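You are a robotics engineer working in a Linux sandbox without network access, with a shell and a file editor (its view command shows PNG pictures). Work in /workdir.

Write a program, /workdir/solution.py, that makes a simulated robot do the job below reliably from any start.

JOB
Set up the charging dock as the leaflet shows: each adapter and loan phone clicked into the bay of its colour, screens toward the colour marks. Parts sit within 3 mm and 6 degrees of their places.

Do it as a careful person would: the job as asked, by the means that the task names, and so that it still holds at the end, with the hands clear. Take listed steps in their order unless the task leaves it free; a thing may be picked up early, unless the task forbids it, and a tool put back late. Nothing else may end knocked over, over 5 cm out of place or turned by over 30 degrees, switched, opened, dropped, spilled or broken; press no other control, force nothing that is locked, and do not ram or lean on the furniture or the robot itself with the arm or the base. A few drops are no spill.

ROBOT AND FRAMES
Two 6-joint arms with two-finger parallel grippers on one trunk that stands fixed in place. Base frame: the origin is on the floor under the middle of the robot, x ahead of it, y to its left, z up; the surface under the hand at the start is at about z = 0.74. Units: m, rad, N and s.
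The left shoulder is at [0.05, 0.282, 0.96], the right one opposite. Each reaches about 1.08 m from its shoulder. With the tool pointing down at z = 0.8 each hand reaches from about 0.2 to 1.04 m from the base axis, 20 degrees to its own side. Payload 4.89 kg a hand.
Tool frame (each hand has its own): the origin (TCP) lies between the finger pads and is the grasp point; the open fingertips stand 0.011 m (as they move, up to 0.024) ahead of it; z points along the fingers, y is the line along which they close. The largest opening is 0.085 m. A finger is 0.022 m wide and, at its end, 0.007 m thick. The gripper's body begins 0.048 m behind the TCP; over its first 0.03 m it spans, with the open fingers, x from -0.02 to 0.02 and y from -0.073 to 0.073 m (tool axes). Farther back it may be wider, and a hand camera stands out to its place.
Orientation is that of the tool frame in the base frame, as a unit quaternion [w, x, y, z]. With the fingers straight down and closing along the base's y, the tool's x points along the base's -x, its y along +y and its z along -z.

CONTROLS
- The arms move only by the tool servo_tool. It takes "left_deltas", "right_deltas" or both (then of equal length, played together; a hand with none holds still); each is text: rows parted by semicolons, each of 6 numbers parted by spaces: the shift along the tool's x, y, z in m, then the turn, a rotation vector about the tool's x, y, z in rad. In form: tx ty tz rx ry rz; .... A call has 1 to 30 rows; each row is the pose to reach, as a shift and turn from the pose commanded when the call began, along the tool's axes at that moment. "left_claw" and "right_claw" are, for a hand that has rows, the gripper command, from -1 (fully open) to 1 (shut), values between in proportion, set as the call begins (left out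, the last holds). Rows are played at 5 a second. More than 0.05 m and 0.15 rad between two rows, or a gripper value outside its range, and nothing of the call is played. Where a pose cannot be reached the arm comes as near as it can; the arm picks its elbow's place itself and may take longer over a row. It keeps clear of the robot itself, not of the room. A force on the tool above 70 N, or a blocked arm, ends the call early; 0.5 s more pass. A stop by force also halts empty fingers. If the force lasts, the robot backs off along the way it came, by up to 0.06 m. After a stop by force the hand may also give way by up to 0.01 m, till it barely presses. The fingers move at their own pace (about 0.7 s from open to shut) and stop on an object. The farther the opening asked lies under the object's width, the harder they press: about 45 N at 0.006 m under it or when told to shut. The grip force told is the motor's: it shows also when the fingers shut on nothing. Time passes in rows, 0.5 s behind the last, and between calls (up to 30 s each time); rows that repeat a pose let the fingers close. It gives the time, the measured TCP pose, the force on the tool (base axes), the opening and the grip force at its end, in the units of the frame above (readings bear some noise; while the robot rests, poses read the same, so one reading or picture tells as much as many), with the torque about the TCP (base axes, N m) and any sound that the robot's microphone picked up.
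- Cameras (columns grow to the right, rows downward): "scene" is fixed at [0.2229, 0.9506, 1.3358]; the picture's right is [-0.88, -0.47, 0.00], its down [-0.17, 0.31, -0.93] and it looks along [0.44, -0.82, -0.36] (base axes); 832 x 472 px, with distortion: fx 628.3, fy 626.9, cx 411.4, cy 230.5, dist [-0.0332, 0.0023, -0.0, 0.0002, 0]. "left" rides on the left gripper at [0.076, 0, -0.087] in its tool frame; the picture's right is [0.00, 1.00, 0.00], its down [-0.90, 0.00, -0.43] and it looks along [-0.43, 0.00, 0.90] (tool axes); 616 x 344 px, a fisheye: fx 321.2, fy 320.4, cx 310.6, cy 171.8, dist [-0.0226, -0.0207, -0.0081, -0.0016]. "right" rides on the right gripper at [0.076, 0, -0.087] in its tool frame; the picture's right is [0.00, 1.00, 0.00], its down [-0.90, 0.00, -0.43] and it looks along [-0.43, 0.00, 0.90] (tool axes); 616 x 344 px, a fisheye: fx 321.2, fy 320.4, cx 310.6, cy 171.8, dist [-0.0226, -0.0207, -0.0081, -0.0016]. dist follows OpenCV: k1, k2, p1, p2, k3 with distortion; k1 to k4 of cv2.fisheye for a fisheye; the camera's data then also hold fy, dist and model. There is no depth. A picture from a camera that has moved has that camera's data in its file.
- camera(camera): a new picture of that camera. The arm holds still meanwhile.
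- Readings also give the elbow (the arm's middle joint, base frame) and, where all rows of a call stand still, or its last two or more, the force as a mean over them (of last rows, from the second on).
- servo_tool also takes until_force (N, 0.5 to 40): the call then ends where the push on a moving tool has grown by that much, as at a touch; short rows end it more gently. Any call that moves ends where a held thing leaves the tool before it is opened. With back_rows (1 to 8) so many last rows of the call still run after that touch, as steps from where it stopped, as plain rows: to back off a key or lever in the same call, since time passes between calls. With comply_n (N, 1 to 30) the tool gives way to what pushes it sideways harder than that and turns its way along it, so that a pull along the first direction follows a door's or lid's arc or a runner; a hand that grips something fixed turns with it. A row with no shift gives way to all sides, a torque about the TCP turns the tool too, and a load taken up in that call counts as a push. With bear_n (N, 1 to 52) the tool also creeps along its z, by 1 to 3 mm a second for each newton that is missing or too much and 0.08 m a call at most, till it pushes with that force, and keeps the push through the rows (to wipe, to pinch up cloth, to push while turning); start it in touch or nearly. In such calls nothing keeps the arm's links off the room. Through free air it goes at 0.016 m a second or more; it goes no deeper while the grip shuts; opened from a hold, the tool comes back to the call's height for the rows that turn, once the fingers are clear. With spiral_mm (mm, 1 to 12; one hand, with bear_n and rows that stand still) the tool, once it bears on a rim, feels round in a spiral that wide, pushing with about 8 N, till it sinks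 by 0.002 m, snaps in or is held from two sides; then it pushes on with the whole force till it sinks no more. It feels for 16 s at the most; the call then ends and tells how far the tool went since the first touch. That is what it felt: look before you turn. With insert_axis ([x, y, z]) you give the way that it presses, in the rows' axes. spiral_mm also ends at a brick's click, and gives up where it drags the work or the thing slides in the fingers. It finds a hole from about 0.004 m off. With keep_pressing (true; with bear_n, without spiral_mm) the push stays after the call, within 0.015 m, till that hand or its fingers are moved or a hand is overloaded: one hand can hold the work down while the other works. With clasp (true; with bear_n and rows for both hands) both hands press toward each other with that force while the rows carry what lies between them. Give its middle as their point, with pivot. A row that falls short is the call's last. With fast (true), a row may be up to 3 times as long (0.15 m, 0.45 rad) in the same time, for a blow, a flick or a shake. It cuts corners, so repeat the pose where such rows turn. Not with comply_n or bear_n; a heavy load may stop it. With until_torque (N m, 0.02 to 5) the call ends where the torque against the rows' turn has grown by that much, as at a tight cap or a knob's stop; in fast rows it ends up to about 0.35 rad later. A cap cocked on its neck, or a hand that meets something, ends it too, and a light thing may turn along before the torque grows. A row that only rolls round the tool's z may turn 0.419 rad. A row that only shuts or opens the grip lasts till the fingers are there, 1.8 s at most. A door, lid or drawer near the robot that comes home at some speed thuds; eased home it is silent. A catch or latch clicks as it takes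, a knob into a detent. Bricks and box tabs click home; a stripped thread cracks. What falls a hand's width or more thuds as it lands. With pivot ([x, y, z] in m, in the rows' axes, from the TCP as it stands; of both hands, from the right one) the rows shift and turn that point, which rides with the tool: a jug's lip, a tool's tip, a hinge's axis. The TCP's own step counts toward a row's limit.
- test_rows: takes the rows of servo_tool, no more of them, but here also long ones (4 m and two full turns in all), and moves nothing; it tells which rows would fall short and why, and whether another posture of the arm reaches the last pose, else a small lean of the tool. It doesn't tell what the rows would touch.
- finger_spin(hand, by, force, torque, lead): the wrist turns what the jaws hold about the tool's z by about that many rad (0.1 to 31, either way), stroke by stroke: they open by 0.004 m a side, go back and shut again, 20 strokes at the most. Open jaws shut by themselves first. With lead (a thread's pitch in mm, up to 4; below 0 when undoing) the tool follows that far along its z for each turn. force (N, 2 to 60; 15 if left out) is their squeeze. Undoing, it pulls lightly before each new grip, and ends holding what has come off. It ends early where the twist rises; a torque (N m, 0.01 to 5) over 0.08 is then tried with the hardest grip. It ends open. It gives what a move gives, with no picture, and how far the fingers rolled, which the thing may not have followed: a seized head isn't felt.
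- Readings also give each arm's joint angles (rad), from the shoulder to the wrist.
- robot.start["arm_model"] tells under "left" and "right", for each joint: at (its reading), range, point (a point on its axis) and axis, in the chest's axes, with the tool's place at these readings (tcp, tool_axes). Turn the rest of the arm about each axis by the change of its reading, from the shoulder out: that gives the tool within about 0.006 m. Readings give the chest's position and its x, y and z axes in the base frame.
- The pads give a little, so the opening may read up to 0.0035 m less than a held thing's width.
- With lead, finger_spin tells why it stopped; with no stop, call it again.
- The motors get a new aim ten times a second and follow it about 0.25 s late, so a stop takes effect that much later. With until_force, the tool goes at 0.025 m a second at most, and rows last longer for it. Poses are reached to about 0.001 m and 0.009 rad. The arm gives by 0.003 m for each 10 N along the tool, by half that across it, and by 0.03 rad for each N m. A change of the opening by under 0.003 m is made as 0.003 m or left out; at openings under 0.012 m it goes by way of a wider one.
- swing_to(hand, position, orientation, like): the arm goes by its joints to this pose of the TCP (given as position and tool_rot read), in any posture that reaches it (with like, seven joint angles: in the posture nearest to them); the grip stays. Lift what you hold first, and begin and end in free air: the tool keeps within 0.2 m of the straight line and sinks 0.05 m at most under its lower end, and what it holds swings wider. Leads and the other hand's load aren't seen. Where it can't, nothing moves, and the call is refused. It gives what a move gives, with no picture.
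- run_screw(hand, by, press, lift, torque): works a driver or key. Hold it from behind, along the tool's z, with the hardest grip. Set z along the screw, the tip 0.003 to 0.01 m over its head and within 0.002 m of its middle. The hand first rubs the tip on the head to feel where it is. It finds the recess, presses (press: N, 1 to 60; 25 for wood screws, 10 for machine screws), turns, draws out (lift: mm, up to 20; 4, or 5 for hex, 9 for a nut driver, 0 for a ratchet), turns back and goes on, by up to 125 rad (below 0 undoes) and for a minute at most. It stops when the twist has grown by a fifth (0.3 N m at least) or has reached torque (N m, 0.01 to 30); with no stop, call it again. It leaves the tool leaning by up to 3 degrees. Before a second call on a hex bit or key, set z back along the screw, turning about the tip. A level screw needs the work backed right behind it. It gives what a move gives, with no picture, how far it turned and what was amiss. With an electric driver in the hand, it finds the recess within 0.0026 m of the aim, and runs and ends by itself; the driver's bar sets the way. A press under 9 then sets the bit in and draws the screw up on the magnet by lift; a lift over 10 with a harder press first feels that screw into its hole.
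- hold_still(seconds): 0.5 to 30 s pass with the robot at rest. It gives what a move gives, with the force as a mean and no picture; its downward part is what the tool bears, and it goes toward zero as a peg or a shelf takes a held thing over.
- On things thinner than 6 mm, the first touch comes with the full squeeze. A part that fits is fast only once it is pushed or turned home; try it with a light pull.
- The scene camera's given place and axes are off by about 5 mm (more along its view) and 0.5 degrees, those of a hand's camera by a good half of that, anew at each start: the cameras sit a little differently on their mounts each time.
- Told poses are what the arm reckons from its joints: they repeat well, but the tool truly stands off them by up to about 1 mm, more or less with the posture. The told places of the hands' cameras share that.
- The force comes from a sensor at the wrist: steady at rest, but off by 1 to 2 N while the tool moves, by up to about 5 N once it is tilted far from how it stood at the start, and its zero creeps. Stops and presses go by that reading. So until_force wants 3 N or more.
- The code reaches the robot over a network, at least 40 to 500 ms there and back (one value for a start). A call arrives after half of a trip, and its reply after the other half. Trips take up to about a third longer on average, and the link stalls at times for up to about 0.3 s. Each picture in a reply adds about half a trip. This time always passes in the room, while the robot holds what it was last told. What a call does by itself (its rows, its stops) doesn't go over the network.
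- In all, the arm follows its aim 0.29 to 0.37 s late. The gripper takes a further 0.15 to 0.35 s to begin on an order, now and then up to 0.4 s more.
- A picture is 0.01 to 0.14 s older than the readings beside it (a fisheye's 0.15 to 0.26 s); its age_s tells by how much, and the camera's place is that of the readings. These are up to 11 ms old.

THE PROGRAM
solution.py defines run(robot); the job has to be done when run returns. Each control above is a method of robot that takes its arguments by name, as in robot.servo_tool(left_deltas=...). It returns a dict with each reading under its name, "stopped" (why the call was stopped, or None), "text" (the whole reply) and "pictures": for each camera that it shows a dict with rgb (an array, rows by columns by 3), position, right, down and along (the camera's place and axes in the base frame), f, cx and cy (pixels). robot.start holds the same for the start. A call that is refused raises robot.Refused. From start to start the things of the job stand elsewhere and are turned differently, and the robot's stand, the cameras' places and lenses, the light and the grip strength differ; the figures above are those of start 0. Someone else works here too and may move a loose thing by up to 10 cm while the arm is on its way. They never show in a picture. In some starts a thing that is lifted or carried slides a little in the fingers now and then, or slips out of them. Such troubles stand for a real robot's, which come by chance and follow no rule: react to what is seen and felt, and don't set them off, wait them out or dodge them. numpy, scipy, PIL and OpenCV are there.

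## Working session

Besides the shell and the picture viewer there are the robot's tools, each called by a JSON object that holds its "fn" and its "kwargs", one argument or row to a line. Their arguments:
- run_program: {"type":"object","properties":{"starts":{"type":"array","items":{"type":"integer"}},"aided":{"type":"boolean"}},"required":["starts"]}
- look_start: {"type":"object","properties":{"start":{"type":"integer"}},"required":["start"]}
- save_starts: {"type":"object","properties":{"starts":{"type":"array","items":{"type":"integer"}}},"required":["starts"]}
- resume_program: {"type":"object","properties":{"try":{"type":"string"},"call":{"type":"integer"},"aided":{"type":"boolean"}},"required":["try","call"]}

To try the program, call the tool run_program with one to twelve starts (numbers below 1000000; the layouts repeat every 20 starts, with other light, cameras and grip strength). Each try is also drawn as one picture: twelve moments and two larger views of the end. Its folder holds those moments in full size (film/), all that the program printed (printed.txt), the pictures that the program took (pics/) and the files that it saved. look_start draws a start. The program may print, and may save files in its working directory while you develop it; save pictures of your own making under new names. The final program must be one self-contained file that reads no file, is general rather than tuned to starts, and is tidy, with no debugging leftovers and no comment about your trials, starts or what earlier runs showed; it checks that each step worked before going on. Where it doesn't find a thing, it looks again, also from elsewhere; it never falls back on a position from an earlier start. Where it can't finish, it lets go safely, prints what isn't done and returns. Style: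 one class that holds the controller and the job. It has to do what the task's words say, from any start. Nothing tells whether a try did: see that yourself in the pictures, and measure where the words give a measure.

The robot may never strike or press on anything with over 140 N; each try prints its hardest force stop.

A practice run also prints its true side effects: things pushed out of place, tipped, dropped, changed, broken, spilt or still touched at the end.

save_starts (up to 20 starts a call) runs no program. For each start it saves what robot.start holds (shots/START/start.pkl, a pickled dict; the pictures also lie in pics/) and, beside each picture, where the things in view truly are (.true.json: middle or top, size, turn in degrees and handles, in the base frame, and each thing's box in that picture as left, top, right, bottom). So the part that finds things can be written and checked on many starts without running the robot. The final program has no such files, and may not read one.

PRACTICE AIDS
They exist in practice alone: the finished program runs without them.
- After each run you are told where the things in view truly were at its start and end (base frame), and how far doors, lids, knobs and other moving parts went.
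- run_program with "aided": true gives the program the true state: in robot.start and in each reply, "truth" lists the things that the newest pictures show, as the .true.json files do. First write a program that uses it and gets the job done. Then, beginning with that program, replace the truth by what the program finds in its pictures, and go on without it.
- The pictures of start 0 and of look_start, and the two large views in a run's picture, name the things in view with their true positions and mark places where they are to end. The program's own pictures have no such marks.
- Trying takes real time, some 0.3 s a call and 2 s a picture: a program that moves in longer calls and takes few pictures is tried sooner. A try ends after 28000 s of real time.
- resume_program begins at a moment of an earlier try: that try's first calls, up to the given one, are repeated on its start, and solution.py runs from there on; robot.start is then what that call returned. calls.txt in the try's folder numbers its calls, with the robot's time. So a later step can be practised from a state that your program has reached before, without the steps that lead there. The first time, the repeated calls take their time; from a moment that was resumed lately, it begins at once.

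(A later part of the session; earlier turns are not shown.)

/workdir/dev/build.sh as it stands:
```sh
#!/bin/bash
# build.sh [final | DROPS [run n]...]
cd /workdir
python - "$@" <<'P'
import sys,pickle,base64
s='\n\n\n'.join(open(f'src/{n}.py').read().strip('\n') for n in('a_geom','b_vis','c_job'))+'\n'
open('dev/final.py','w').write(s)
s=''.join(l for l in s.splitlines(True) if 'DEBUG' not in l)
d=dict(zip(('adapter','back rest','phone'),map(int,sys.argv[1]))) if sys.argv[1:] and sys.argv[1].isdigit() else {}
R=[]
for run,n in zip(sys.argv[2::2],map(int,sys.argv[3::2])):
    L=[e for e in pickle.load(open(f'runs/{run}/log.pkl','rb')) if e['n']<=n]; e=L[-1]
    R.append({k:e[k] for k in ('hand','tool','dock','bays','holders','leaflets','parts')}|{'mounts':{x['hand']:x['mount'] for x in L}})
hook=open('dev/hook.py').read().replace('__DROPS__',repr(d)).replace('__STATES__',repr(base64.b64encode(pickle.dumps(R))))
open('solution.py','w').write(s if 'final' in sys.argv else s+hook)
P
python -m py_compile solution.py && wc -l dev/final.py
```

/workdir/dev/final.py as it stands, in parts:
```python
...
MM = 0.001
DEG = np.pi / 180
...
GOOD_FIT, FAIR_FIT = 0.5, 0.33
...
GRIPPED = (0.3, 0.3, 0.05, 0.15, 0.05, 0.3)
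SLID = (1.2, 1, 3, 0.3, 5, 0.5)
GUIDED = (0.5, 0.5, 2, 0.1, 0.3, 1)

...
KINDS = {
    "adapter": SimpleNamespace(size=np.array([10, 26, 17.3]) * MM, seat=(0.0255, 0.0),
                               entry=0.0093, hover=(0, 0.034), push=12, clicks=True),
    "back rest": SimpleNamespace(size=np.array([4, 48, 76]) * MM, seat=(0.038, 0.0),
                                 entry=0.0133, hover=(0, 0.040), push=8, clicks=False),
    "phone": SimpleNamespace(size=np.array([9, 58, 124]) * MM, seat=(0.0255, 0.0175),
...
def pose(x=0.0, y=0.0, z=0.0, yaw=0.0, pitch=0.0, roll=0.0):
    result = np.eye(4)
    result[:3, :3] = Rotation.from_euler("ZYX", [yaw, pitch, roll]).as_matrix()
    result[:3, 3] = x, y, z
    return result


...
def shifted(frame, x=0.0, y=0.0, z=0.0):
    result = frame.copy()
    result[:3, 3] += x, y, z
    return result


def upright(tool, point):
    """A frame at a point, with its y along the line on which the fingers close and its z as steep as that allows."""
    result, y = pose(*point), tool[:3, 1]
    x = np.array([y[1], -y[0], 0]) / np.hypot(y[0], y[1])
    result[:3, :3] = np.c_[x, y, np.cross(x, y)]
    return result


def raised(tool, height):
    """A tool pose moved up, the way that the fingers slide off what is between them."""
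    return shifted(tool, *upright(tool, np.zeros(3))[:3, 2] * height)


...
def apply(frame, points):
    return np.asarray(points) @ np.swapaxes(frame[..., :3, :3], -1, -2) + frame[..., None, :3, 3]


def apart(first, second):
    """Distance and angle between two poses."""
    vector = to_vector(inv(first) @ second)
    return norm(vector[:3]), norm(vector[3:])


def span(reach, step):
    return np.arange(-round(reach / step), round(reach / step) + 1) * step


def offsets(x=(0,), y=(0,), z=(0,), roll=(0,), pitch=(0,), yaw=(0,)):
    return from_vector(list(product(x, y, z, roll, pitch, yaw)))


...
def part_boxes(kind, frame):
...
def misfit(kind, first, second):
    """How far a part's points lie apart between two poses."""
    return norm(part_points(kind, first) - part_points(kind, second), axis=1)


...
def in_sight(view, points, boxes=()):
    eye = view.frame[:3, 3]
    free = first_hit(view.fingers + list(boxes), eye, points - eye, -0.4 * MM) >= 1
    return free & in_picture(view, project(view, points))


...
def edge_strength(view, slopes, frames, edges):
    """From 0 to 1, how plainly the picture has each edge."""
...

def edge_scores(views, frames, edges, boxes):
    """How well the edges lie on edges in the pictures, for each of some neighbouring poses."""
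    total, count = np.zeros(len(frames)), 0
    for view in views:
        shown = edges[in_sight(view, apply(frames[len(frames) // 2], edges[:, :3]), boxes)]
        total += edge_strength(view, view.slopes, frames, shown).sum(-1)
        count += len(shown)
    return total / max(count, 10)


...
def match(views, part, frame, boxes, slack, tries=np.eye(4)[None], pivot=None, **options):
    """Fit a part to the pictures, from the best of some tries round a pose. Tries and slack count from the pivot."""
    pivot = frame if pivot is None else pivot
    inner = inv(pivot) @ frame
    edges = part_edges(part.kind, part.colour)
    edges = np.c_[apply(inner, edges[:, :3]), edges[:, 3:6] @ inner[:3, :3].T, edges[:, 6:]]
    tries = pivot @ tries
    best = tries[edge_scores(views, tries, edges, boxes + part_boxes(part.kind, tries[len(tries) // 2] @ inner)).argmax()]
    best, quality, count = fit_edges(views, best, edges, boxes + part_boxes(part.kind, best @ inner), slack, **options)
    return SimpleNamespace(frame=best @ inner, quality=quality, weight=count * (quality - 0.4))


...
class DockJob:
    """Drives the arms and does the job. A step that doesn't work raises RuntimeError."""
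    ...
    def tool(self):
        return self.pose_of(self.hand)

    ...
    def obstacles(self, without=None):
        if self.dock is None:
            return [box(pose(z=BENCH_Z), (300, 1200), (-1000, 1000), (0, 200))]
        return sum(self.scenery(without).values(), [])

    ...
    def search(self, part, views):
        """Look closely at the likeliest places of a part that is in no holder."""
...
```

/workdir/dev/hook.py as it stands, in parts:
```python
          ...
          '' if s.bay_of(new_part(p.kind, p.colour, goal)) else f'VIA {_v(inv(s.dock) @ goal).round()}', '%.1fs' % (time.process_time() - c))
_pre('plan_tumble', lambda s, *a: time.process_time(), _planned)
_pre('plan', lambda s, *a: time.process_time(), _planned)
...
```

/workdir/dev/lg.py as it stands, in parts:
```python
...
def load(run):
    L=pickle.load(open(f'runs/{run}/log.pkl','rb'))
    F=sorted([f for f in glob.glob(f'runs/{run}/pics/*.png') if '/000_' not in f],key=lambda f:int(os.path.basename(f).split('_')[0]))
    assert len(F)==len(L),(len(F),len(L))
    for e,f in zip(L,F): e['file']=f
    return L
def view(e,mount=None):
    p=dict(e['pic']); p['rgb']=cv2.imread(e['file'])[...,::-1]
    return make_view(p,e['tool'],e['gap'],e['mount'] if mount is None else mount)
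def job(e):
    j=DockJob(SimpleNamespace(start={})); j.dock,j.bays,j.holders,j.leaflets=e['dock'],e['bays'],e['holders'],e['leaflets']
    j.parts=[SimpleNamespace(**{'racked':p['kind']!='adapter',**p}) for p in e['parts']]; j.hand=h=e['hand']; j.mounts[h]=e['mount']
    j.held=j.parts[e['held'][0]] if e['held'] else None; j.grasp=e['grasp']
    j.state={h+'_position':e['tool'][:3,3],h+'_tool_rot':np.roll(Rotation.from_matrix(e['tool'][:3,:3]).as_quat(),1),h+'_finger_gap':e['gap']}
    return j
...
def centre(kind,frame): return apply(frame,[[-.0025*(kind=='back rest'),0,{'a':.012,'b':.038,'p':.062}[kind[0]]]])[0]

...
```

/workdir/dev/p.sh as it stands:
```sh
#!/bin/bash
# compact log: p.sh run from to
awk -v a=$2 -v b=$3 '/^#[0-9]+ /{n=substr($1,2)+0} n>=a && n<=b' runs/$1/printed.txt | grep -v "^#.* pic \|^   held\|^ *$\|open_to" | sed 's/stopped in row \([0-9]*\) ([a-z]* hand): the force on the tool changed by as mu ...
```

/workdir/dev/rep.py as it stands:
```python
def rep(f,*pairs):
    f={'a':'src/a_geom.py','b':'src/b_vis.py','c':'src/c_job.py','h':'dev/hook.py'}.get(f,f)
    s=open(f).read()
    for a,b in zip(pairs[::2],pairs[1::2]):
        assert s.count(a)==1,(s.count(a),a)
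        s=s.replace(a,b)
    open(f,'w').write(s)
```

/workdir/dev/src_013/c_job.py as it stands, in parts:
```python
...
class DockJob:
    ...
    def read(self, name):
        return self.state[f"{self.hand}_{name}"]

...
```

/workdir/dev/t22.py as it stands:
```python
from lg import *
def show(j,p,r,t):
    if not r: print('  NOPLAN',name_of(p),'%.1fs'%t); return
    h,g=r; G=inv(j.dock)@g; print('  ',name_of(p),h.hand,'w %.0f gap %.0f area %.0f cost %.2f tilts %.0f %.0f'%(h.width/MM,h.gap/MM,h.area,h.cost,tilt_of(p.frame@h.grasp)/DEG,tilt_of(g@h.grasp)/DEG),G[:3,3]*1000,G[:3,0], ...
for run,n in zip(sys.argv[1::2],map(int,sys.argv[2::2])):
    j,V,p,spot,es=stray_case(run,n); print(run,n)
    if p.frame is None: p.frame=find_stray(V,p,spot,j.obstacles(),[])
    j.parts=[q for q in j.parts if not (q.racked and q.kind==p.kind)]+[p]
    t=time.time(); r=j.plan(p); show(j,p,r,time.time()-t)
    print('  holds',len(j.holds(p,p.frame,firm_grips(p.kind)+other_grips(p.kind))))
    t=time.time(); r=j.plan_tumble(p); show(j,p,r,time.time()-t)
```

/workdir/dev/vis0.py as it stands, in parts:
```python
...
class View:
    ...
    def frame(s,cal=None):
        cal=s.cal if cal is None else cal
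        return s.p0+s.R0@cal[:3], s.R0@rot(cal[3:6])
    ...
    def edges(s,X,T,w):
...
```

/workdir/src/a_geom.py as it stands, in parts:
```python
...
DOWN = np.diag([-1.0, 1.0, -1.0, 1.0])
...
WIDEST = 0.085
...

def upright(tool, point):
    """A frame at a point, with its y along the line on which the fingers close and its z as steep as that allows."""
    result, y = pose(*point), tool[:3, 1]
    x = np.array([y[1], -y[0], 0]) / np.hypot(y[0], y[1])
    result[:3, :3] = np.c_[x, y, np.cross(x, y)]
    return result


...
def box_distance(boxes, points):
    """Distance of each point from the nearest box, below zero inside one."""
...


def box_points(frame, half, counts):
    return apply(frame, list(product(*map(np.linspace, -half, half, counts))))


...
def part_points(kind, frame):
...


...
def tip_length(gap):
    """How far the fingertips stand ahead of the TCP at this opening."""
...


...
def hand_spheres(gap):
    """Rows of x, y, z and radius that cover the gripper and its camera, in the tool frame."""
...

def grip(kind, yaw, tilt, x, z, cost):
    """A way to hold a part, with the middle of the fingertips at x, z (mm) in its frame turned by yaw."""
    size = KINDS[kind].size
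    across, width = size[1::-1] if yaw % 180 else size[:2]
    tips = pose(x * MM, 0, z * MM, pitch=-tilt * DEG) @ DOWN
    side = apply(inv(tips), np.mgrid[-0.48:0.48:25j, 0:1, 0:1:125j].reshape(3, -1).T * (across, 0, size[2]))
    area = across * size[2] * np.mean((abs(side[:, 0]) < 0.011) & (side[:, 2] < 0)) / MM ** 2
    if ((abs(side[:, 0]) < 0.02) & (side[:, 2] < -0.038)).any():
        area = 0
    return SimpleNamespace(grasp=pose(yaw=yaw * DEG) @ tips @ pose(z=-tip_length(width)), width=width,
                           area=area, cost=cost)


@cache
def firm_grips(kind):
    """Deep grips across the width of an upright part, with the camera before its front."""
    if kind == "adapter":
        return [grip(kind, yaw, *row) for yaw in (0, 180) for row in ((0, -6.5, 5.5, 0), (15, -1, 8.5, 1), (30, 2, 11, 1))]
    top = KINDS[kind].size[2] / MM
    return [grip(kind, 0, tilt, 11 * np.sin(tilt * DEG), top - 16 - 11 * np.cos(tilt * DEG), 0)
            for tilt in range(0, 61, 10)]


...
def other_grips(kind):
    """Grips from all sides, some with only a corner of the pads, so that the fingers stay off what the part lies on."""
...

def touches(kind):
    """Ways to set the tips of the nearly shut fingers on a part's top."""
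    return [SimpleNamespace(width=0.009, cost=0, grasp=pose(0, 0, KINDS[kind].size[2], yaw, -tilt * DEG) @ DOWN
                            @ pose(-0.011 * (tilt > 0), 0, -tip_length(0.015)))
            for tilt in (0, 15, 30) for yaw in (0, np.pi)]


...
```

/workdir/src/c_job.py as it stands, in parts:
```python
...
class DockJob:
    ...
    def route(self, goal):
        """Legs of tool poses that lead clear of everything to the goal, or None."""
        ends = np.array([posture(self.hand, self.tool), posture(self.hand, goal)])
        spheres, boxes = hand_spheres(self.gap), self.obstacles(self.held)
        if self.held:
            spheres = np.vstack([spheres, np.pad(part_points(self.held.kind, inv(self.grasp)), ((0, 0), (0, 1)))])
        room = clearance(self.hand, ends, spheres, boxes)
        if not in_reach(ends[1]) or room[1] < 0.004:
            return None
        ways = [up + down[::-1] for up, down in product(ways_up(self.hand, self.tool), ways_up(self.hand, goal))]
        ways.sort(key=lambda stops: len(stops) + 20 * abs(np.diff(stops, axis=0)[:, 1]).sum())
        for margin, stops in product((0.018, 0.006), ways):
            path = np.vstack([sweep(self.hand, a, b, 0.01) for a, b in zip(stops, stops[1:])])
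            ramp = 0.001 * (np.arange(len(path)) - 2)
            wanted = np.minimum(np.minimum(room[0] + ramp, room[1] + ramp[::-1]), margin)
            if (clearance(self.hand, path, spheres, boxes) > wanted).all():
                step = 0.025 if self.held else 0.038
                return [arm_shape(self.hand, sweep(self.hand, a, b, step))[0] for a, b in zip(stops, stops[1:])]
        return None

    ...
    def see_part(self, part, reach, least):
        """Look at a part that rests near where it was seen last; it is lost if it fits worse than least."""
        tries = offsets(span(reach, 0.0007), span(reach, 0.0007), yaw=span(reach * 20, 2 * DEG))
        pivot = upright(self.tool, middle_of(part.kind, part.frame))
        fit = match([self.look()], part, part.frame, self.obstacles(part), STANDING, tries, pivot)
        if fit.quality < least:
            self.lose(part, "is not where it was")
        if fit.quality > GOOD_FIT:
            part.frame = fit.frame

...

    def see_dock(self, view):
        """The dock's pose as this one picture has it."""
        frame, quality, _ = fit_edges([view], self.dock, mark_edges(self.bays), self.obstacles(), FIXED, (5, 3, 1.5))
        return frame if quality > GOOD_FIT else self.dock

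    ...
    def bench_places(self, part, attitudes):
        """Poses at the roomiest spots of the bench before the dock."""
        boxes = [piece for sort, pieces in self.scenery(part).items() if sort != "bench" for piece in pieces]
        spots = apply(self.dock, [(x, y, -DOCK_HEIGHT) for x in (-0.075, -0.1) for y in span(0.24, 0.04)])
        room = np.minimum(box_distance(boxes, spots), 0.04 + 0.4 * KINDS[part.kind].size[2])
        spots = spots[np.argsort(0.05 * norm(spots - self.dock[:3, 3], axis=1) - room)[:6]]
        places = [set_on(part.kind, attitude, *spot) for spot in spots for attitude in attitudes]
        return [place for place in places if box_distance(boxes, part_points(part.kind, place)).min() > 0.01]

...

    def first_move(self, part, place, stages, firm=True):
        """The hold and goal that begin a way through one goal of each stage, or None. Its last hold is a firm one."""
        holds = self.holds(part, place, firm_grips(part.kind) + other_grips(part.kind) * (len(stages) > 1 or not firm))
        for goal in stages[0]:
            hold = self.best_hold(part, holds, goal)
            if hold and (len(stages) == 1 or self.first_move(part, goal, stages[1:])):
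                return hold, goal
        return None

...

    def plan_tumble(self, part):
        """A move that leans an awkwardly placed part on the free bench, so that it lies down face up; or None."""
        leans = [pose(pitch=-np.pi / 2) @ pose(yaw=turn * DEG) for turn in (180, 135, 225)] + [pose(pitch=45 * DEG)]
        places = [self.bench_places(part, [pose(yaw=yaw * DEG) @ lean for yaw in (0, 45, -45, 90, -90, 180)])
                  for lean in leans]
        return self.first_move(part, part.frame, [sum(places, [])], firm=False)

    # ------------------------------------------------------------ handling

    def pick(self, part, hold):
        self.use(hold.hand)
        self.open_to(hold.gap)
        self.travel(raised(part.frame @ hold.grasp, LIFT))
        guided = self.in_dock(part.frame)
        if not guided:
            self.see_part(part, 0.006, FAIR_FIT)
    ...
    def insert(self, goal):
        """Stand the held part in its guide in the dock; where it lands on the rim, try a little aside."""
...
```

View /workdir/dev/a.png

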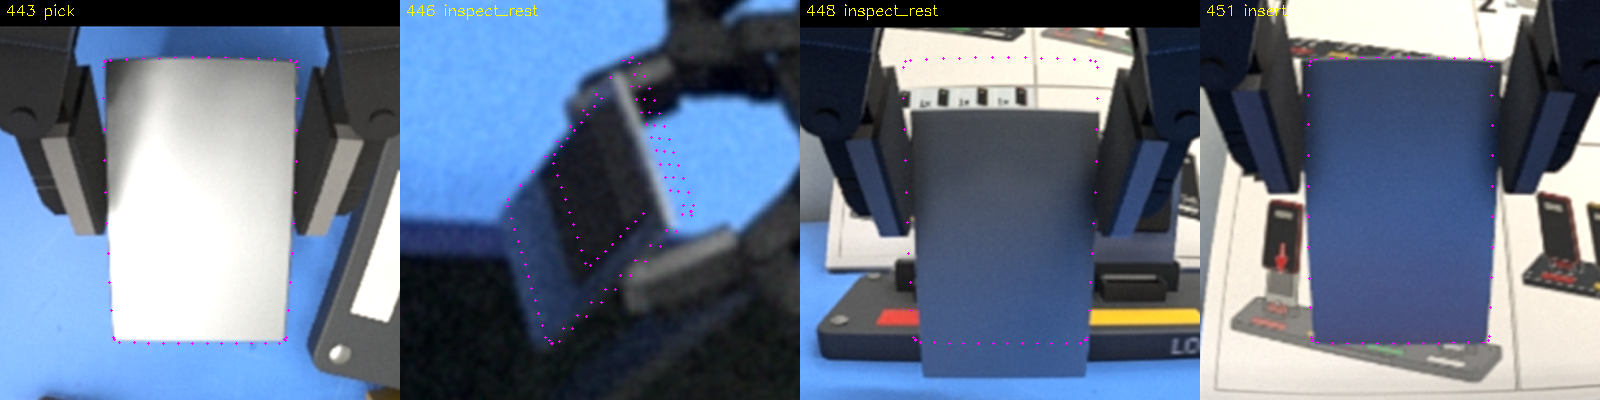

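```bash
cd /workdir && cat > dev/t24.py <<'E'
import re,glob,sys,numpy as np
for f in sorted(glob.glob('runs/*/printed.txt')):
    if f.split('/')[1]<sys.argv[1]: continue
    prev=None; plan=''; show=0
    for l in open(f):
        if l.startswith('== PLAN'): plan=' '.join(l.split()[2:17]); prev=None
        if 'see_held' in l:
            v=np.array(re.search(r'\[(.*?)\]',l).group(1).split(),float)
            if show or np.linalg.norm(v[:3])>2: print('      ',f.split('/')[1] if not show else '',n,' '.join(l.split()[-9:])); show=0
            if np.linalg.norm(v[:3])>2: prev='fix'
        m=re.match(r'#(\d+) (\w+) .*TRUE \[(.*?)\] (\d+)/(\d+)',l)
        if m:
            n=m.group(1); e=np.array(m.group(3).split(),float); dt=int(m.group(4))-int(m.group(5))
            if isinstance(prev,str): print('        after',e,dt)
            elif (np.linalg.norm(e)-(np.linalg.norm(prev) if prev is not None else 0))>2.2 and np.linalg.norm(e)<40 and m.group(2)!='press' and 'left the' not in l:
                print(f.split('/')[1],n,m.group(2),re.sub(r'w \d+ gap \d+ |cost \S+ ','',plan),e,dt); show=1
            prev=e
E
python dev/t24.py 012 | cut -c1-150
```

```text
Traceback (most recent call last):
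  File "/workdir/dev/t24.py", line 9, in <module>
    if show or np.linalg.norm(v[:3])>2: print('      ',f.split('/')[1] if not show else '',n,' '.join(l.split()[-9:])); show=0
                                                                                           ^
NameError: name 'n' is not defined. Did you mean: 'np'?
```

```bash
cd /workdir && sed -i 's/show=0$/show=0; n=0/' dev/t24.py; python dev/t24.py 012 | cut -c1-150 | head -70
```

```text
       013_start1 0 rest [-2.14 -0.16 -1.06 -0. 2.22 -0.01] [0.62 0.68]
       013_start9 0 [ 0.09 0.2 -2.87 0.01 -0.25 0.01] [0.36 0.92]
       013_start9 0 rest [-0.59 0.12 -2.87 0.03 0.61 -0.19] [0.44 0.76]
015_start0 210 travel back rest left area 109 tilts 11 10 0.2s [-1.  -0.1 -6.3] 1
        210 [ 1.2 -0.2 -5.9 0. -1.1 -0.1] [0.37 0.75]
        after [-0.7  0.8  0.3] 0
015_start0 386 travel yellow phone left area 246 tilts 10 10 0.1s [-1.3  0.5 -4.9] 0
        387 phone [-0.4 0.5 -5.1 0.1 0.2 -0.1] [0.5 0.82]
        after [-0.6  0.2  0.3] 0
016_start1 294 pick green adapter left area 290 tilts 23 30 VIA [ 0.8  5.  -6.6] -134
        294 0.2 -0.2 0.2 0. 0. 0. ] [0.1 0.38]
       016_start1 409 [-2.3 0.5 0.1 -0.5 0.4 -0. ] [0.54 0.83]
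        after [-1.5  2.2 -0.2] -1
       016_start10 256 3.6 0.1 1.8 -0.2 0. ] [0.54 0.8 ]
        after [-0.  -0.8 -2.6] -2
       016_start10 260 [ 0.1 -2.7 0.5 -7.8 0. 0.1] [0.31 0.53]
        after [ 1.7 -1.2 -1.8] 6
016_start10 328 pick back rest right area 109 tilts 1 0 0.1s [-2.   0.5  1.3] -1
        328 rest [-0. 0.8 -0. 0.1 0. 0.1] [0.55 0.83]
016_start10 353 pick back rest right area 109 tilts 1 0 0.1s [-2.   0.3  1. ] 0
        353 [0.3 0.6 0. 0. 0. 0. ] [0.45 0.71]
       016_start10 403 rest [-3.9 -0.4 -1.6 -0.1 5.2 0.1] [0.35 0.69]
        after [-1.4  0.3  0.5] 174
       016_start10 432 3.8 -0.3 0.7 -0. -4.9 -0. ] [0.62 0.76]
        after [-1.6 -0.6  0.3] 180
       016_start10 451 [-4.7 0.3 0.8 -0. 4.6 -0. ] [0.48 0.83]
        after [-0.8 -0.3  2.5] -5
       016_start10 497 [-2.8 -0.4 0.2 0.1 1.1 -0. ] [0.44 0.71]
        after [-3.5 -0.1 -0.1] 0
       016_start10 560 [-2.3 0.9 -1.2 0. 2.2 -0. ] [0.62 0.81]
        after [-1.4 -0.8  2.5] -1
       016_start11 308 [ 0.5 -1.8 -8.8 -4.9 -0. -0.1] [0.55 0.68]
        after [ 0.8  0.2 10.2] 5
016_start11 353 travel back rest right area 109 tilts 11 10 0.2s [-0.   0.6 -4.5] 1
        353 0.9 -0.2 -5. 0. -0.9 -0. ] [0.49 0.78]
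        after [-0.4  0.8 -6.7] 2
       016_start11 356 1.5 0.4 -7.1 -0. -1.4 0. ] [0.3 0.8]
        after [-0.5  0.   0.9] 0
       016_start11 485 [-3. -0.2 -2.1 0. 4. 0. ] [0.4 0.54]
        after [-1.3  0.9 -1.8] 177
       016_start11 488 [ 2.4 -0.2 -2.6 0. -2.9 0.1] [0.42 0.73]
        after [-1.1  0.1  0.7] 180
016_start11 504 pick back rest right area 109 tilts 1 0 0.0s [-5.3  0.6  0.9] 171
        504 8.4 0. -15.2 -0. -8.5 0. ] [0.04 0.22]
        after [-2.2 -0.  16.5] 163
       016_start11 508 [-3.8 -0.1 -9.6 -0. 3. -0. ] [0.21 0.39]
        after [-2.3  1.8 26. ] 165
       016_start11 636 6.5 -0. -1.7 -0. -8.8 -0. ] [0.27 0.55]
        after [1.  0.2 1.6] 6
       016_start11 698 0.1 0.3 0.6 -1.7 0. ] [0.49 0.7 ]
        after [1.  0.9 2.8] 2
016_start11 848 travel yellow phone left area 70 tilts 30 60 1.3s [ 3.8 -0.2 -1.5] -1
        850 phone [10. -0.4 -2.6 -0.1 -8.7 -0.1] [0.45 0.65]
        after [3.4 0.1 1.6] 5
       016_start13 122 [-0.7 0.4 2.3 0. 2.6 -0.1] [0.68 0.8 ]
        after [-0.1  1.  -1.5] 3
016_start13 174 pick yellow adapter left area 22 tilts 41 45 VIA [ 2.5 -0.3 -0.6] 4
        174 0. 0.2 -0.1 -0. -0. 0. ] [0.67 0.75]
       016_start13 179 -0.7 -6.9 -0. -6. 0. ] [0.36 0.9 ]
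        after [-1.1  0.1  4.4] 2
016_start13 616 pick back rest left area 109 tilts 1 0 0.1s [-1.8  1.7  0.3] -1
        616 0.1 0.1 0. 0. 0. -0. ] [0.56 0.91]
       016_start13 718 rest [-2.6 0.2 -1.8 0.1 3.6 -0.1] [0.42 0.75]
        after [-0.1  0.3  1.7] 4
       016_start13 727 3.2 -0.1 1.4 0. -4.1 0. ] [0.5 0.67]
        after [ 0.5  0.4 -0.1] 0
       016_start13 749 2.2 -0. 2.2 -0. -2.1 -0. ] [0.6 0.65]
        after [ 0.1  1.  -1.6] 0
016_start13 930 pick red phone left area 70 tilts 30 60 VIA [-2.4  0.3  0.6] 0
        930 [-0. 0.2 -0.2 0.1 -0. -0. ] [0.78 0.89]
```

```bash
cd /workdir && python dev/t24.py 018 | cut -c1-130 | head -60; cat dev/t19.py
```

```text
       018_start10 40 [ 0.4 -7.6 0.1 -3.1 -0. 0.1] [0.45 0.57]
        after [-0.4 -0.  -3.7] -4
019_start14 239 pick red adapter left area 41 tilts 60 30 VIA [ 2.5 -1.7 -0.5] 0
        239 [-0. -0.5 -0.1 0.1 0. -0. ] [0.8 0.81]
       019_start14 243 [ 1.6 1.4 -2.4 -0. -0.5 0.1] [0.38 0.75]
        after [-0.9 -1.   0.9] 1
       019_start14 395 [-1.1 0. -2.4 -0. 2.5 0. ] [0.6 0.83]
        after [-1.3  0.6  1.9] 3
       019_start14 398 [ 1.9 -0.4 1.3 -0.1 -2.5 0.2] [0.8 0.79]
        after [-0.8  0.8  0.7] 0
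       019_start14 419 rest [-0.8 -0.4 -2.8 -0. 2. -0.1] [0.76 0.94]
        after [-1.   0.6  2.4] 2
       019_start14 422 1.8 0.2 1.3 0. -1.7 0. ] [0.79 0.84]
        after [-0.8  0.8  1.6] 1
       019_start14 542 [ 1.5 1. -1. 0. -1.1 0.2] [0.62 0.77]
        after [-1.2 -1.1  0.7] 0
       019_start15 116 0.3 -0.4 -2. -0. 2. 0. ] [0.88 0.99]
        after [-0.3  0.2  0.9] -2
019_start15 238 travel yellow adapter left area 85 tilts 15 15 VIA [-0.7  2.5 -2.3] 0
        240 [ 0.8 0.1 -4.5 -0. -2.9 -0.1] [0.16 0.99]
        after [1.3 0.2 1.4] 3
       019_start15 452 rest [-3.1 -0.1 -0. -0. 3.4 0.1] [0.8 0.87]
        after [-0.1 -0.8  1. ] 4
       019_start15 458 [ 3.9 -0.3 0.6 -0. -3.6 0.1] [0.66 0.76]
        after [-1.7 -0.7  0.4] 0
       019_start15 757 phone [-12.5 1.5 -2.1 0.1 7.4 -0.1] [0.38 0.54]
        after [ 1.3 -0.5  0.6] 1
       019_start15 759 [ 3.9 0.2 0.7 0.1 -2.3 -0.1] [0.5 0.79]
        after [-0.3 -1.1  0.3] 1
019_start15 782 insert yellow phone left area 241 tilts 0 0 0.0s [-5.9 -0.3  0. ] 7
        782 phone [-11.4 0.5 0.2 0.1 6.7 0.2] [0.28 0.79]
        after [-7.6 -0.8  0.4] 9
019_start15 849 insert yellow phone left area 259 tilts 0 30 0.0s [-5.1 -0.1  0. ] 8
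        849 [-12.8 0.9 0.2 0.1 7.9 -0. ] [0.26 0.72]
        after [-6.  -1.   0.5] 8
       019_start15 854 phone [-20.2 0.1 2.6 0.1 11.6 -0.1] [0.21 0.89]
        after [-0.2 -1.3 -0.7] 0
       019_start15 908 [-5.5 0.2 -0.3 0.1 4.5 -0.1] [0.48 1. ]
        after [ 0.4 -1.1  0.1] 0
019_start16 312 pick yellow adapter left area 41 tilts 60 30 VIA [2.  0.7 0.7] 0
        312 [-2. 0.2 0.6 0. 3. 0. ] [0.71 0.81]
        after [ 1.1  0.1 -2.9] 1
       019_start16 315 1.3 0.1 -3.1 0.1 -1.4 -0. ] [0.25 0.76]
        after [-0.6 -0.1  0. ] 1
       019_start16 427 2. -0.3 0.4 -0.2 -1.8 0. ] [0.76 0.83]
        after [-0.6 -0.6  1.1] 1
       019_start16 503 1.7 -0.1 -1.3 0.1 -2.8 0. ] [0.33 0.81]
        after [-0.8 -0.5 -0.2] 3
       019_start16 531 rest [-2.2 -0. -1.1 -0. 2.7 0.1] [0.73 0.78]
        after [-0.1  0.1  1.9] 3
019_start17 215 pick green adapter right area 69 tilts 27 15 VIA [-0.1  0.3  3.1] 4
        215 adapter [-3.3 -0.4 3.1 -0.2 7. 0.2] [0.64 0.78]
        after [-0.7  1.1 -1.4] -2
       019_start17 218 [ 1.1 -0.2 -1.8 -0.1 -0.6 0.1] [0.53 0.93]
        after [0.3 0.9 1.5] 2
019_start17 445 travel back rest right area 44 tilts 45 45 VIA [ 0.   0.8 -5.9] 1
019_start17 447 travel back rest right area 44 tilts 45 45 VIA [  1.8   0.5 -11.9] 1
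        447 [ 0.6 1. -11.2 0.1 -13. 0.1] [0.13 0.71]
        after [-5.2  1.  -0.6] 14
019_start17 510 let_go back rest right area 44 tilts 45 45 VIA [ 0.1 -1.4  9.3] -4
from lg import *
slides={('013_start9',97),('013_start9',225),('015_start0',211),('015_start0',388),('016_start11',354),('016_start11',357),('016_start11',637),('016_start11',703),('016_start11',851),('016_start6',707),('016_start6',845),('016_start6',947)}
VAR={'old':None,'A':(.2,.5,2,.2,1,.5),'B':(.6,1,3,.3,3,.5),'C':(1.5,1,3,.3,5,.5)}
S={k:[] for k in VAR}
for run in sorted(glob.glob('runs/01[56]_*'))+['runs/013_start9']:
    L=load(run[5:])
    for i,e in enumerate(L):
        if not e['held'] or not e['truth'] or e['tag'][-1]!='insert': continue
        j=job(e); p=j.held; c=centre(p.kind,p.frame); sl=(run[5:],e['n']) in slides
        if not sl and not (p.kind=='back rest' and L[i-1]['tag'][-1]=='pick'): continue
        t=min([x for x in e['truth'] if x['name'].endswith(p.kind)],key=lambda x:norm(x['centre']-c))
        if t['tilt']>90: continue
        v=view(e); out=''
        for k,slack in VAR.items():
            if slack is None: f=match([v],p,p.frame,j.obstacles(p),SLID,offsets(z=np.arange(-16,3,.5)*MM,pitch=span(10,1)*DEG),upright(j.tool,(j.tool@pose(z=.012))[:3,3]))
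            else:
                piv=j.tool@pose(z=.012)
                f=match([v],p,p.frame,j.obstacles(p),slack,offsets(z=np.arange(-2,14,.5)*MM,pitch=span(8,1)*DEG),piv,reaches=(5,3,2,1.5))
            d=(t['centre']-centre(p.kind,f.frame))*1000; a=np.arccos(f.frame[2,2])/DEG-t['tilt']; S[k].append([*d,a,f.quality,sl])
            out+=f" | {k} {d.round(1)} {a:.1f} q{f.quality:.2f}"
        if sl or tilt_of(j.tool)>.8: print(run[9:],e['n'],p.kind[0],out.replace('  ',' '))
for k in S:
    a=np.array(S[k]); print(k,[np.sqrt((a[a[:,5]==s,:5]**2).mean(0)) for s in (0,1)],abs(a[:,:4]).max(0))
```

```bash
cd /workdir && cat > dev/t25.py <<'E'
# replay all carries with variants of see_held
from lg import *
import importlib, multiprocessing as mp
import held_var
def carries(run):
    L=load(run); cur=[]
    for e in L:
        if e['held'] and e['truth']:
            if e['tag'][-1]=='pick' and cur: yield cur; cur=[]
            if not cur or e['hand']==cur[0]['hand']: cur.append(e)
    if cur: yield cur
def do(run):
    out=[]
    for c in carries(run):
        c=c[:6]; V=[view(e) for e in c]
        for name in sys.argv[1].split(','):
            g=c[0]['grasp']; origin=shifted(c[0]['tool']@inv(g),z=-.045)
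            for e,v in zip(c,V):
                j=job(e); p=j.held; j.grasp=g; p.frame=j.tool@inv(g); j.origin=origin
                if name!='none': (getattr(held_var,name) if name!='cur' else DockJob.see_held)(j,v,e['tag'][-1]=='inspect_rest')
                g=j.grasp; cen=centre(p.kind,p.frame)
                t=min([x for x in e['truth'] if x['name'].endswith(p.kind)],key=lambda x:norm(x['centre']-cen),default=None)
                if t and e['tag'][-1]=='insert' and t['tilt']<60 and norm(t['centre']-cen)<.04:
                    out.append((name,run,e['n'],p.kind,*(t['centre']-cen)*1000,np.arccos(min(1,p.frame[2,2]))/DEG-t['tilt']))
    return out
if __name__=='__main__':
    runs=[r[5:] for pat in sys.argv[2:] for r in sorted(glob.glob(f'runs/{pat}*')) if os.path.exists(r+'/log.pkl')]
    R=sum(mp.Pool(2).map(do,runs,1),[])
    for name in sys.argv[1].split(','):
        for kind in KINDS:
            rows=[r for r in R if r[0]==name and r[3]==kind]; a=np.array([r[4:] for r in rows])
            bad=[r for r in rows if max(abs(r[4]+.5),abs(r[6])/1.6,abs(r[7])/1.6)>2.2]
            seen={}; [seen.setdefault((r[1],r[2]//25),r) for r in bad]
            print(name,kind,len(a),'mean',a.mean(0),'mad',np.mean(abs(a-np.median(a,0)),0),'bad',len(bad),' '.join(f"{r[1][1:3]}s{r[1][9:]}#{r[2]}({r[4]:.0f},{r[6]:.0f},{r[7]:.0f})" for r in list(seen.values())[:7]))
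E
cat > dev/held_var.py <<'E'
from final import *
def mk(sink,turn,m1,m2):
  def see_held(self, view, anew=False):
    part, boxes = self.held, self.obstacles(self.held)
    pads = self.tool @ pose(z=0.012)
    pivot = upright(self.tool, pads[:3, 3])
    first = self.origin @ self.grasp
    before = self.tool @ inv(first) @ upright(first, (first @ pose(z=0.012))[:3, 3])
    drops, turns = np.arange(-28, 3, 0.5) * MM, span(14, 0.5) * DEG
    guesses = [(pivot, offsets(z=drops), sink, m1), (pivot, offsets(pitch=turns), turn, m1)]
    if apart(before,pivot)[1]>.1: guesses.append((before, offsets(z=drops), sink, m1))
    guesses.append((pivot, offsets(z=drops[::2], pitch=turns[::2]), SLID, m2))
    best = match([view], part, part.frame, boxes, GRIPPED, pivot=pivot); kept=best
    top = max(best.quality - m1*anew, GOOD_FIT - m1)
    for piv, tries, slack, margin in guesses:
        tries = np.roll(tries, len(tries)//2 - np.argmin(abs(tries-np.eye(4)).sum((1,2))), 0)
        fit = match([view], part, part.frame, boxes, slack, tries, piv, reaches=(5, 3, 2, 1.5)[slack is not SLID:])
        if fit.quality - margin > top and (anew or misfit(part.kind, kept.frame, fit.frame).mean() > 0.0015):
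            best, top = fit, fit.quality - margin
    part.frame, self.grasp = best.frame, inv(best.frame) @ self.tool
  return see_held
A=mk((.3,.5,2,.15,.2,.3),(.5,.5,.3,.15,3,.3),.05,.15)
B=mk((.5,.5,2,.2,.5,.4),(.7,.5,.5,.2,3,.4),.06,.2)
E
time python dev/t25.py none,cur,A,B 015 016 018 019
```

```text
multiprocessing.pool.RemoteTraceback: 
"""
Traceback (most recent call last):
  File "/workdir/dev/t25.py", line 14, in do
    for c in carries(run):
             ~~~~~~~^^^^^
  File "/workdir/dev/t25.py", line 6, in carries
    L=load(run); cur=[]
  File "/workdir/dev/lg.py", line 8, in load
    assert len(F)==len(L),(len(F),len(L))
           ^^^^^^^^^^^^^^
AssertionError: (76, 75)
"""

The above exception was the direct cause of the following exception:

Traceback (most recent call last):
  File "/workdir/dev/t25.py", line 28, in <module>
    R=sum(mp.Pool(2).map(do,runs,1),[])
          ~~~~~~~~~~~~~~^^^^^^^^^^^
AssertionError: (76, 75)

real	1m22.332s
user	2m37.021s
sys	0m1.467s
```

```bash
cd /workdir && sed -i 's/    assert len(F)==len(L),(len(F),len(L))/    assert 0<=len(F)-len(L)<=3,(len(F),len(L)); F=F[len(F)-len(L):]/' dev/lg.py; export OMP_NUM_THREADS=1 OPENBLAS_NUM_THREADS=1; time python dev/t25.py none,cur,A,B 015 016 018 019
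```

```text
none adapter 108 mean [-0.32  0.17  0.33  0.19] mad [0.51 0.4  0.32 0.34] bad 2 16s6#399(1,1,6) 16s6#401(0,-0,6)
none back rest 182 mean [-0.24  0.1  -0.4   0.18] mad [0.8  0.36 1.17 0.47] bad 17 15s0#211(-1,-6,-1) 16s11#354(0,-4,-1) 16s11#637(2,-1,-3) 16s11#703(2,-1,-0) 16s6#707(0,-6,0) 19s17#451(5,-11,-1)
none phone 130 mean [-0.32  0.18 -0.99  0.15] mad [0.95 0.39 1.2  0.7 ] bad 22 15s0#388(-1,-5,0) 16s11#851(4,-1,-4) 16s6#947(3,-1,-2) 19s14#646(-3,1,0) 19s14#650(-3,0,0) 19s15#760(-3,-3,5) 19s15#783(-6,0,-7)
cur adapter 108 mean [-0.67  0.1   0.77  0.25] mad [0.62 0.75 0.59 0.79] bad 2 16s1#117(2,-0,0) 16s3#83(-2,2,4)
cur back rest 182 mean [-0.74  0.08  0.81 -0.17] mad [0.69 0.57 0.56 1.1 ] bad 8 19s15#453(-0,1,4) 19s17#451(-5,-0,-14) 19s18#478(-1,-0,-5)
cur phone 130 mean [-0.35  0.02 -0.54  0.14] mad [0.75 0.58 1.   0.4 ] bad 7 16s6#947(2,-1,-2) 19s15#758(5,0,7) 19s17#709(-1,-20,-1) 19s4#591(2,1,0)
A adapter 108 mean [-0.58  0.1   0.65  0.15] mad [0.62 0.74 0.52 0.65] bad 1 16s3#83(-2,2,4)
A back rest 182 mean [-0.6   0.08  0.71  0.24] mad [0.62 0.57 0.59 0.77] bad 5 16s6#655(2,-1,6) 19s16#684(-2,-0,4) 19s18#478(-1,-0,-4)
A phone 130 mean [-0.23 -0.01  0.06  0.14] mad [0.67 0.57 0.41 0.35] bad 5 16s11#851(3,2,4) 19s4#591(2,1,0)
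B adapter 108 mean [-0.41  0.11  0.4   0.18] mad [0.55 0.75 0.4  0.4 ] bad 0 
B back rest 182 mean [-0.55  0.08  0.63  0.28] mad [0.64 0.57 0.57 0.77] bad 10 16s11#637(2,-1,-3) 16s6#655(2,-1,6) 19s16#684(-2,-0,4) 19s18#478(-1,-0,-4)
B phone 130 mean [-0.17 -0.    0.01  0.11] mad [0.71 0.58 0.47 0.32] bad 7 16s11#851(3,2,4) 16s6#947(2,-1,-2) 19s18#718(3,-3,0) 19s4#591(2,1,0)
real	1m23.074s
user	2m39.173s
sys	0m1.052s
```

```bash
cd /workdir && python - <<'E'
import sys,re; sys.path.insert(0,'dev')
from rep import rep
s=open('src/c_job.py').read()
a=s.index('    def see_held(');b=s.index('    def see_dock(')
s=s[:a]+'''    def see_held(self, view, anew=False):
        """Find how the part lies in the fingers: as before, unless it has plainly sunk, swung or done both."""
        part, boxes = self.held, self.obstacles(self.held)
        pads, first = between_pads(self.tool), self.origin @ self.grasp
        drops, turns = np.arange(-28, 3, 0.5) * MM, span(14, 0.5) * DEG
        kept = best = match([view], part, part.frame, boxes, GRIPPED, pivot=pads)
        merit = max(kept.quality - 0.05 * anew, GOOD_FIT - 0.05)
        for doubt, slack, tries, pivot in (
                (0.05, SUNK, offsets(z=drops), pads),
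                (0.05, SUNK, offsets(z=drops), self.tool @ inv(first) @ between_pads(first)),
                (0.05, SWUNG, offsets(pitch=turns), pads),
                (0.17, LOOSE, offsets(z=drops[::2], pitch=turns[::2]), pads)):
            fit = match([view], part, part.frame, boxes, slack, tries, pivot)
            if fit.quality - doubt > merit and (anew or misfit(part.kind, kept.frame, fit.frame).mean() > 0.0015):
                best, merit = fit, fit.quality - doubt
        part.frame, self.grasp = best.frame, inv(best.frame) @ self.tool

'''+s[b:]
open('src/c_job.py','w').write(s)
rep('a','SLID = (1.2, 1, 3, 0.3, 5, 0.5)\n','''SUNK = (0.4, 0.5, 2, 0.2, 0.4, 0.4)
SWUNG = (0.7, 0.5, 0.5, 0.2, 3, 0.4)
LOOSE = (1.2, 1, 3, 0.3, 5, 0.5)
''','def raised(tool, height):','''def between_pads(tool):
    return upright(tool, (tool @ pose(z=0.012))[:3, 3])


def raised(tool, height):''','upright(tool, np.zeros(3))[:3, 2] * height','between_pads(tool)[:3, 2] * height')
rep('b','''def edge_scores(views, frames, edges, boxes):
    """How well the edges lie on edges in the pictures, for each of some neighbouring poses."""
    total, count = np.zeros(len(frames)), 0
    for view in views:
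        shown = edges[in_sight(view, apply(frames[len(frames) // 2], edges[:, :3]), boxes)]
        total += edge_strength(view, view.slopes, frames, shown).sum(-1)
        count += len(shown)
    return total / max(count, 10)
''','''def best_try(views, frame, tries, edges, boxes):
    """Of some tries round a pose, the one whose edges lie best on edges in the pictures."""
    scores = [edge_strength(view, view.slopes, frame @ tries, edges[in_sight(view, apply(frame, edges[:, :3]), boxes)])
              for view in views]
    return frame @ tries[np.hstack(scores).sum(1).argmax()]
''','''    tries = pivot @ tries
    best = tries[edge_scores(views, tries, edges, boxes + part_boxes(part.kind, tries[len(tries) // 2] @ inner)).argmax()]
''','''    best = best_try(views, pivot, tries, edges, boxes + part_boxes(part.kind, frame))
''')
E
grep -n "edge_scores" src/*.py; dev/build.sh 211; echo "" > dev/held_var.py; export OMP_NUM_THREADS=1 OPENBLAS_NUM_THREADS=1; time python dev/t25.py cur 015 016 018 019; dev/p.sh 019_start15 891 925 | grep -v "see_dock" | tail -22
```

```text
1432 dev/final.py
cur adapter 108 mean [-0.51  0.11  0.55  0.21] mad [0.59 0.75 0.45 0.59] bad 2 16s3#83(-2,2,4) 19s16#230(0,1,4)
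cur back rest 182 mean [-0.51  0.08  0.6   0.42] mad [0.65 0.57 0.58 0.71] bad 8 16s11#637(2,-1,-3) 16s6#655(2,-1,6) 19s16#684(-2,-0,4)
cur phone 130 mean [-0.23 -0.02  0.08  0.11] mad [0.67 0.57 0.44 0.32] bad 6 16s11#851(3,2,4) 16s6#947(2,-1,-2) 19s4#591(2,1,0)
#903 travel l  [0.8072, 0.1038, 0.9942] [-0.9, -0.6, -1.7] 0.0581   TRUE [-0.6 -0.8 -0.5] 37/36
#904 travel l  [0.8314, 0.0944, 0.9087] [-3.1, -2.2, -1.5] 0.0581   TRUE [ 0.5 -0.4 -0.5] 1/0
#905 travel l  [0.8326, 0.094, 0.8727] [-3.2, -2.2, -1.3] 0.0581   TRUE [ 0.3 -1.1 -0.5] 1/1
   see_held yellow phone [ 0.3  0.1 -0.   0.  -0.   0. ] [0.66 0.99]
#907 insert l {'uf': 6} [0.8441, 0.0933, 0.866] [-3.1, -2.5, -1.9] 0.0581 STOP6  TRUE [-0.5 -0.4 -0.7] 4/0
#908 insert l  [0.8444, 0.0933, 0.8777] [-2.9, -2.3, -2.2] 0.0581   TRUE [-0.8 -0.4 -0.4] 4/0
   see_held yellow phone [-5.5  0.2 -0.3  0.1  4.5 -0.1] [0.48 1.  ]
#910 insert l {'uf': 6} [0.8497, 0.0939, 0.8606] [-4.1, -2.6, -1.8] 0.0581   TRUE [ 0.4 -1.1  0.1] 0/0
   see_held yellow phone [ 0.2  0.1 -0.  -0.   0.   0. ] [0.81 1.  ]
#912 insert l {'uf': 6} [0.8499, 0.094, 0.8555] [-3.7, -2.5, -1.5] 0.0581   TRUE [ 0.  -1.2  0.3] 0/0
#913 insert l {'uf': 7} [0.8501, 0.0936, 0.854] [-3.8, -2.5, 0.1] 0.0581 STOP6  TRUE [-0.3 -0.8 -0.3] 0/1
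#914 insert l  [0.8505, 0.0937, 0.8655] [-3.7, -2.5, -2.5] 0.0581   TRUE [-0.5 -0.9  0.4] 0/0
   see_held yellow phone [-0.1 -0.2 -0.  -0.   0.  -0. ] [1. 1.]
#916 insert l {'uf': 6} [0.853, 0.0936, 0.86] [-4.0, -2.5, -1.6] 0.0581   TRUE [-0.  -0.6 -0.3] 0/0
   see_held yellow phone [ 0.2  0.3 -0.   0.   0.   0. ] [0.9  0.96]
#918 insert l {'uf': 6} [0.8529, 0.0946, 0.8555] [-3.7, -2.8, -1.7] 0.0581   TRUE [-0.  -1.   0.4] 1/0
#919 insert l {'uf': 7} [0.8527, 0.0934, 0.8489] [-3.3, -2.6, -0.3] 0.0581 STOP10TRUE [ 0.2 -0.8 -0. ] 0/0
#920 press l {'bear_n': 28} [0.8526, 0.0937, 0.8464] [-4.6, -1.4, 26.7] 0.0581  ['heard: snap'] TRUE [-0.2 -1.   0.1] 1/2
#922 release l  [0.8542, 0.0936, 0.8746] [-3.4, -2.6, -1.0] 0.0665   
Stopped: there is no free way for the left hand.
Not done: adapter in the red bay, back rest in the red bay, phone in the red bay.
END 1711.8 wall 1353 cpu 264 {'adapter': ['red'], 'back rest': ['red'], 'phone': ['red']}
real	0m35.882s
user	1m8.543s
sys	0m0.784s
```

```bash
cd /workdir && python - <<'E'
import sys,re; sys.path.insert(0,'dev')
from rep import rep
s=open('src/a_geom.py').read()
a=s.index('def grip(');b=s.index('@cache\ndef firm_grips')
s=s[:a]+'''def pad_areas(piece, axis, tips):
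    """For poses of the fingertips, how many square mm of a box's side lie on a pad; none if the box meets the palm."""
    frame, half = piece
    counts = np.where(np.eye(3)[axis], 1, np.ceil(4 * np.sqrt(2 * half / MM))).astype(int)
    side = apply(inv(tips), box_points(frame, half * (1 - 1 / counts), counts))
    across, along = abs(side[..., 0]), side[..., 2]
    area = 4 * half.prod() / half[axis] / MM ** 2 * ((across < 0.011) & (along < 0)).mean(-1)
    return area * ~((across < 0.02) & (along < -0.038)).any(-1)


def grip(kind, yaw, tilt, x, z, cost):
    """A way to hold a part, with the middle of the fingertips at x, z (mm) in its frame turned by yaw."""
    axis = 0 if yaw % 180 else 1
    width, tips = KINDS[kind].size[axis], pose(yaw=yaw * DEG) @ pose(x * MM, 0, z * MM, pitch=-tilt * DEG) @ DOWN
    return SimpleNamespace(grasp=tips @ pose(z=-tip_length(width)), width=width, cost=cost,
                           area=pad_areas(part_boxes(kind, pose())[0], axis, tips))


'''+s[b:]
open('src/a_geom.py','w').write(s)
rep('a','def touches(kind):','''def tight_grips(kind, frame, boxes):
    """For each axis of a part as it lies and each lean of the hand, the fullest grips that the things round it allow."""
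    pieces, grips = part_boxes(kind, frame), []
    near = [piece for piece in boxes if box_distance([piece], part_points(kind, frame)).min() < 0.05]
    for piece, axis, sign, tilt in product(pieces[:1 + (kind == "adapter")], range(3), (1, -1), range(-60, 61, 15)):
        middle, half = piece
        width = 2 * half[axis]
        if abs(middle[2, axis]) > 0.75 or width > WIDEST - 0.006:
            continue
        level = upright(sign * middle[:3, axis], middle[:3, 3])
        x, _, z = abs(level[:3, :3].T @ middle[:3, :3]) @ half
        places = offsets(np.linspace(-x - 0.009, x + 0.009, 15), z=np.arange(max(-z, z - 0.03), z + 0.009, 0.0007))
        tips = level @ places @ pose(pitch=-tilt * DEG) @ DOWN
        tools, areas = tips @ pose(z=-tip_length(width)), pad_areas(piece, axis, tips)
        costs = abs(places[:, 0, 3]) / 0.03 + 150 / (areas + 5)
        spheres = np.vstack([hand_spheres(width), hand_spheres(width + 0.006)])
        spheres = spheres[spheres[:, 2] > -0.05]
        others = near + [other for other in pieces if other is not piece]
        free = np.flatnonzero(areas > 6)
        room = (box_distance(others, apply(tools[free], spheres[:, :3])) - spheres[:, 3]).min(1)
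        costs[free] += np.maximum(0, 0.003 - room) / 0.002
        grips += [SimpleNamespace(grasp=inv(frame) @ tools[k], width=width, area=areas[k], cost=costs[k])
                  for k in sorted(free[room > 0.0011], key=costs.item)[:3]]
    return grips


def touches(kind):''','''def upright(tool, point):
    """A frame at a point, with its y along the line on which the fingers close and its z as steep as that allows."""
    result, y = pose(*point), tool[:3, 1]
    x = np.array([y[1], -y[0], 0]) / np.hypot(y[0], y[1])
''','''def upright(y, point):
    """A frame at a point, with this y and with its z as steep as that allows."""
    result, x = pose(*point), np.array([y[1], -y[0], 0]) / np.hypot(y[0], y[1])
''','return upright(tool, (tool','return upright(tool[:3, 1], (tool',
'return apply(frame, list(product(*map(np.linspace, -half, half, counts))))','return apply(frame, np.stack(np.meshgrid(*map(np.linspace, -half, half, counts)), -1).reshape(-1, 3))')
rep('c','pivot = upright(self.tool, middle','pivot = upright(self.tool[:3, 1], middle',
'''        for margin, stops in product((0.018, 0.006), ways):''','''        for (margin, slope), stops in product(((0.018, 0.001), (0.006, 0.0002)), ways):''',
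'ramp = 0.001 * (np.arange(len(path)) - 2)','ramp = slope * np.arange(len(path)) - 0.002',
'''    def first_move(self, part, place, stages, firm=True):''','''    def first_move(self, part, place, stages, grips=()):''',
'''other_grips(part.kind) * (len(stages) > 1 or not firm))''','''other_grips(part.kind) * (len(stages) > 1) + list(grips))''',
'for x in (-0.075, -0.1) for y in span(0.24, 0.04)','for x in (-0.075, -0.1, -0.12) for y in span(0.36, 0.04)')
s=open('src/c_job.py').read()
a=s.index('    def plan_tumble(');b=s.index('    # ------------------------------------------------------------ handling')
s=s[:a]+'''    def plan_rescue(self, part):
        """A move that brings an awkwardly placed part to the free bench, a plate so that it lies down; or None."""
        attitudes = [part.frame]
        if part.kind != "adapter":
            attitudes[:0] = [pose(pitch=-np.pi / 2) @ pose(yaw=turn * DEG) for turn in (180, 0, 135, 225)]
        places = [self.bench_places(part, [pose(yaw=yaw * DEG) @ attitude for yaw in (0, 45, -45, 90, -90, 180)])
                  for attitude in attitudes]
        grips = tight_grips(part.kind, part.frame, self.obstacles(part))
        return self.first_move(part, part.frame, [sum(places, [])], grips)

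'''+s[b:].replace('plan_tumble','plan_rescue')
open('src/c_job.py','w').write(s)
E
sed -i 's/plan_tumble/plan_rescue/' dev/hook.py dev/t22.py; sed -i 's/    j.parts=\[q for q in j.parts if not (q.racked and q.kind==p.kind)\]+\[p\]/    j.parts=[q for q in j.parts if q.bay or q.kind!=p.kind]+[p]/' dev/t22.py; dev/build.sh 211; grep -n "STRAY yellow" -B1 runs/019_start17/printed.txt | head -1;  python dev/t22.py 016_start1 638 019_start14 184 019_start15 167 019_start15 524 019_start18 225 019_start16 820
```

```text
1465 dev/final.py
59-#55 pic right ['survey', 'search']
016_start1 638
  NOPLAN red phone 1.9s
  holds 162
   red phone left w 9 gap 21 area 593 cost 0.92 tilts 10 45 [-57.99   0.17   9.67] [-0.    0.71 -0.71] [-1. -0.  0.] 1.5s
019_start14 184
  NOPLAN green adapter 3.0s
  holds 0
   green adapter right w 17 gap 29 area 49 cost 4.13 tilts 0 0 [-67.94   5.    -9.  ] [-0.  0. -1.] [-0.82 -0.58  0.  ] 1.4s
019_start15 167
  NOPLAN red adapter 1.9s
  holds 0
   red adapter left w 26 gap 38 area 106 cost 2.41 tilts 6 6 [-66.35  -0.02  -7.12] [-0.03 -0.11  0.99] [-1.    0.   -0.03] 0.9s
019_start15 524
  NOPLAN back rest 0.5s
  holds 0
   back rest left w 76 gap 88 area 89 cost 4.30 tilts 60 0 [-82.   -39.9  -12.02] [-0. -0. -1.] [-1. -0.  0.] 2.5s
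019_start18 225
  NOPLAN yellow adapter 2.4s
  holds 0
   yellow adapter left w 17 gap 29 area 49 cost 4.06 tilts 0 0 [-73.21  -8.46  -9.  ] [-0. -0. -1.] [-0.21  0.98 -0.  ] 0.9s
019_start16 820
   white phone right w 58 gap 70 area 70 cost 7.40 tilts 60 30 [  25.5 -132.    17.5] [-1.  0.  0.] [-0. -0.  1.] 0.8s
  holds 79
   white phone left w 58 gap 70 area 101 cost 1.80 tilts 0 0 [-58.     0.03  -9.51] [0. 0. 1.] [-1. -0.  0.] 0.6s
```

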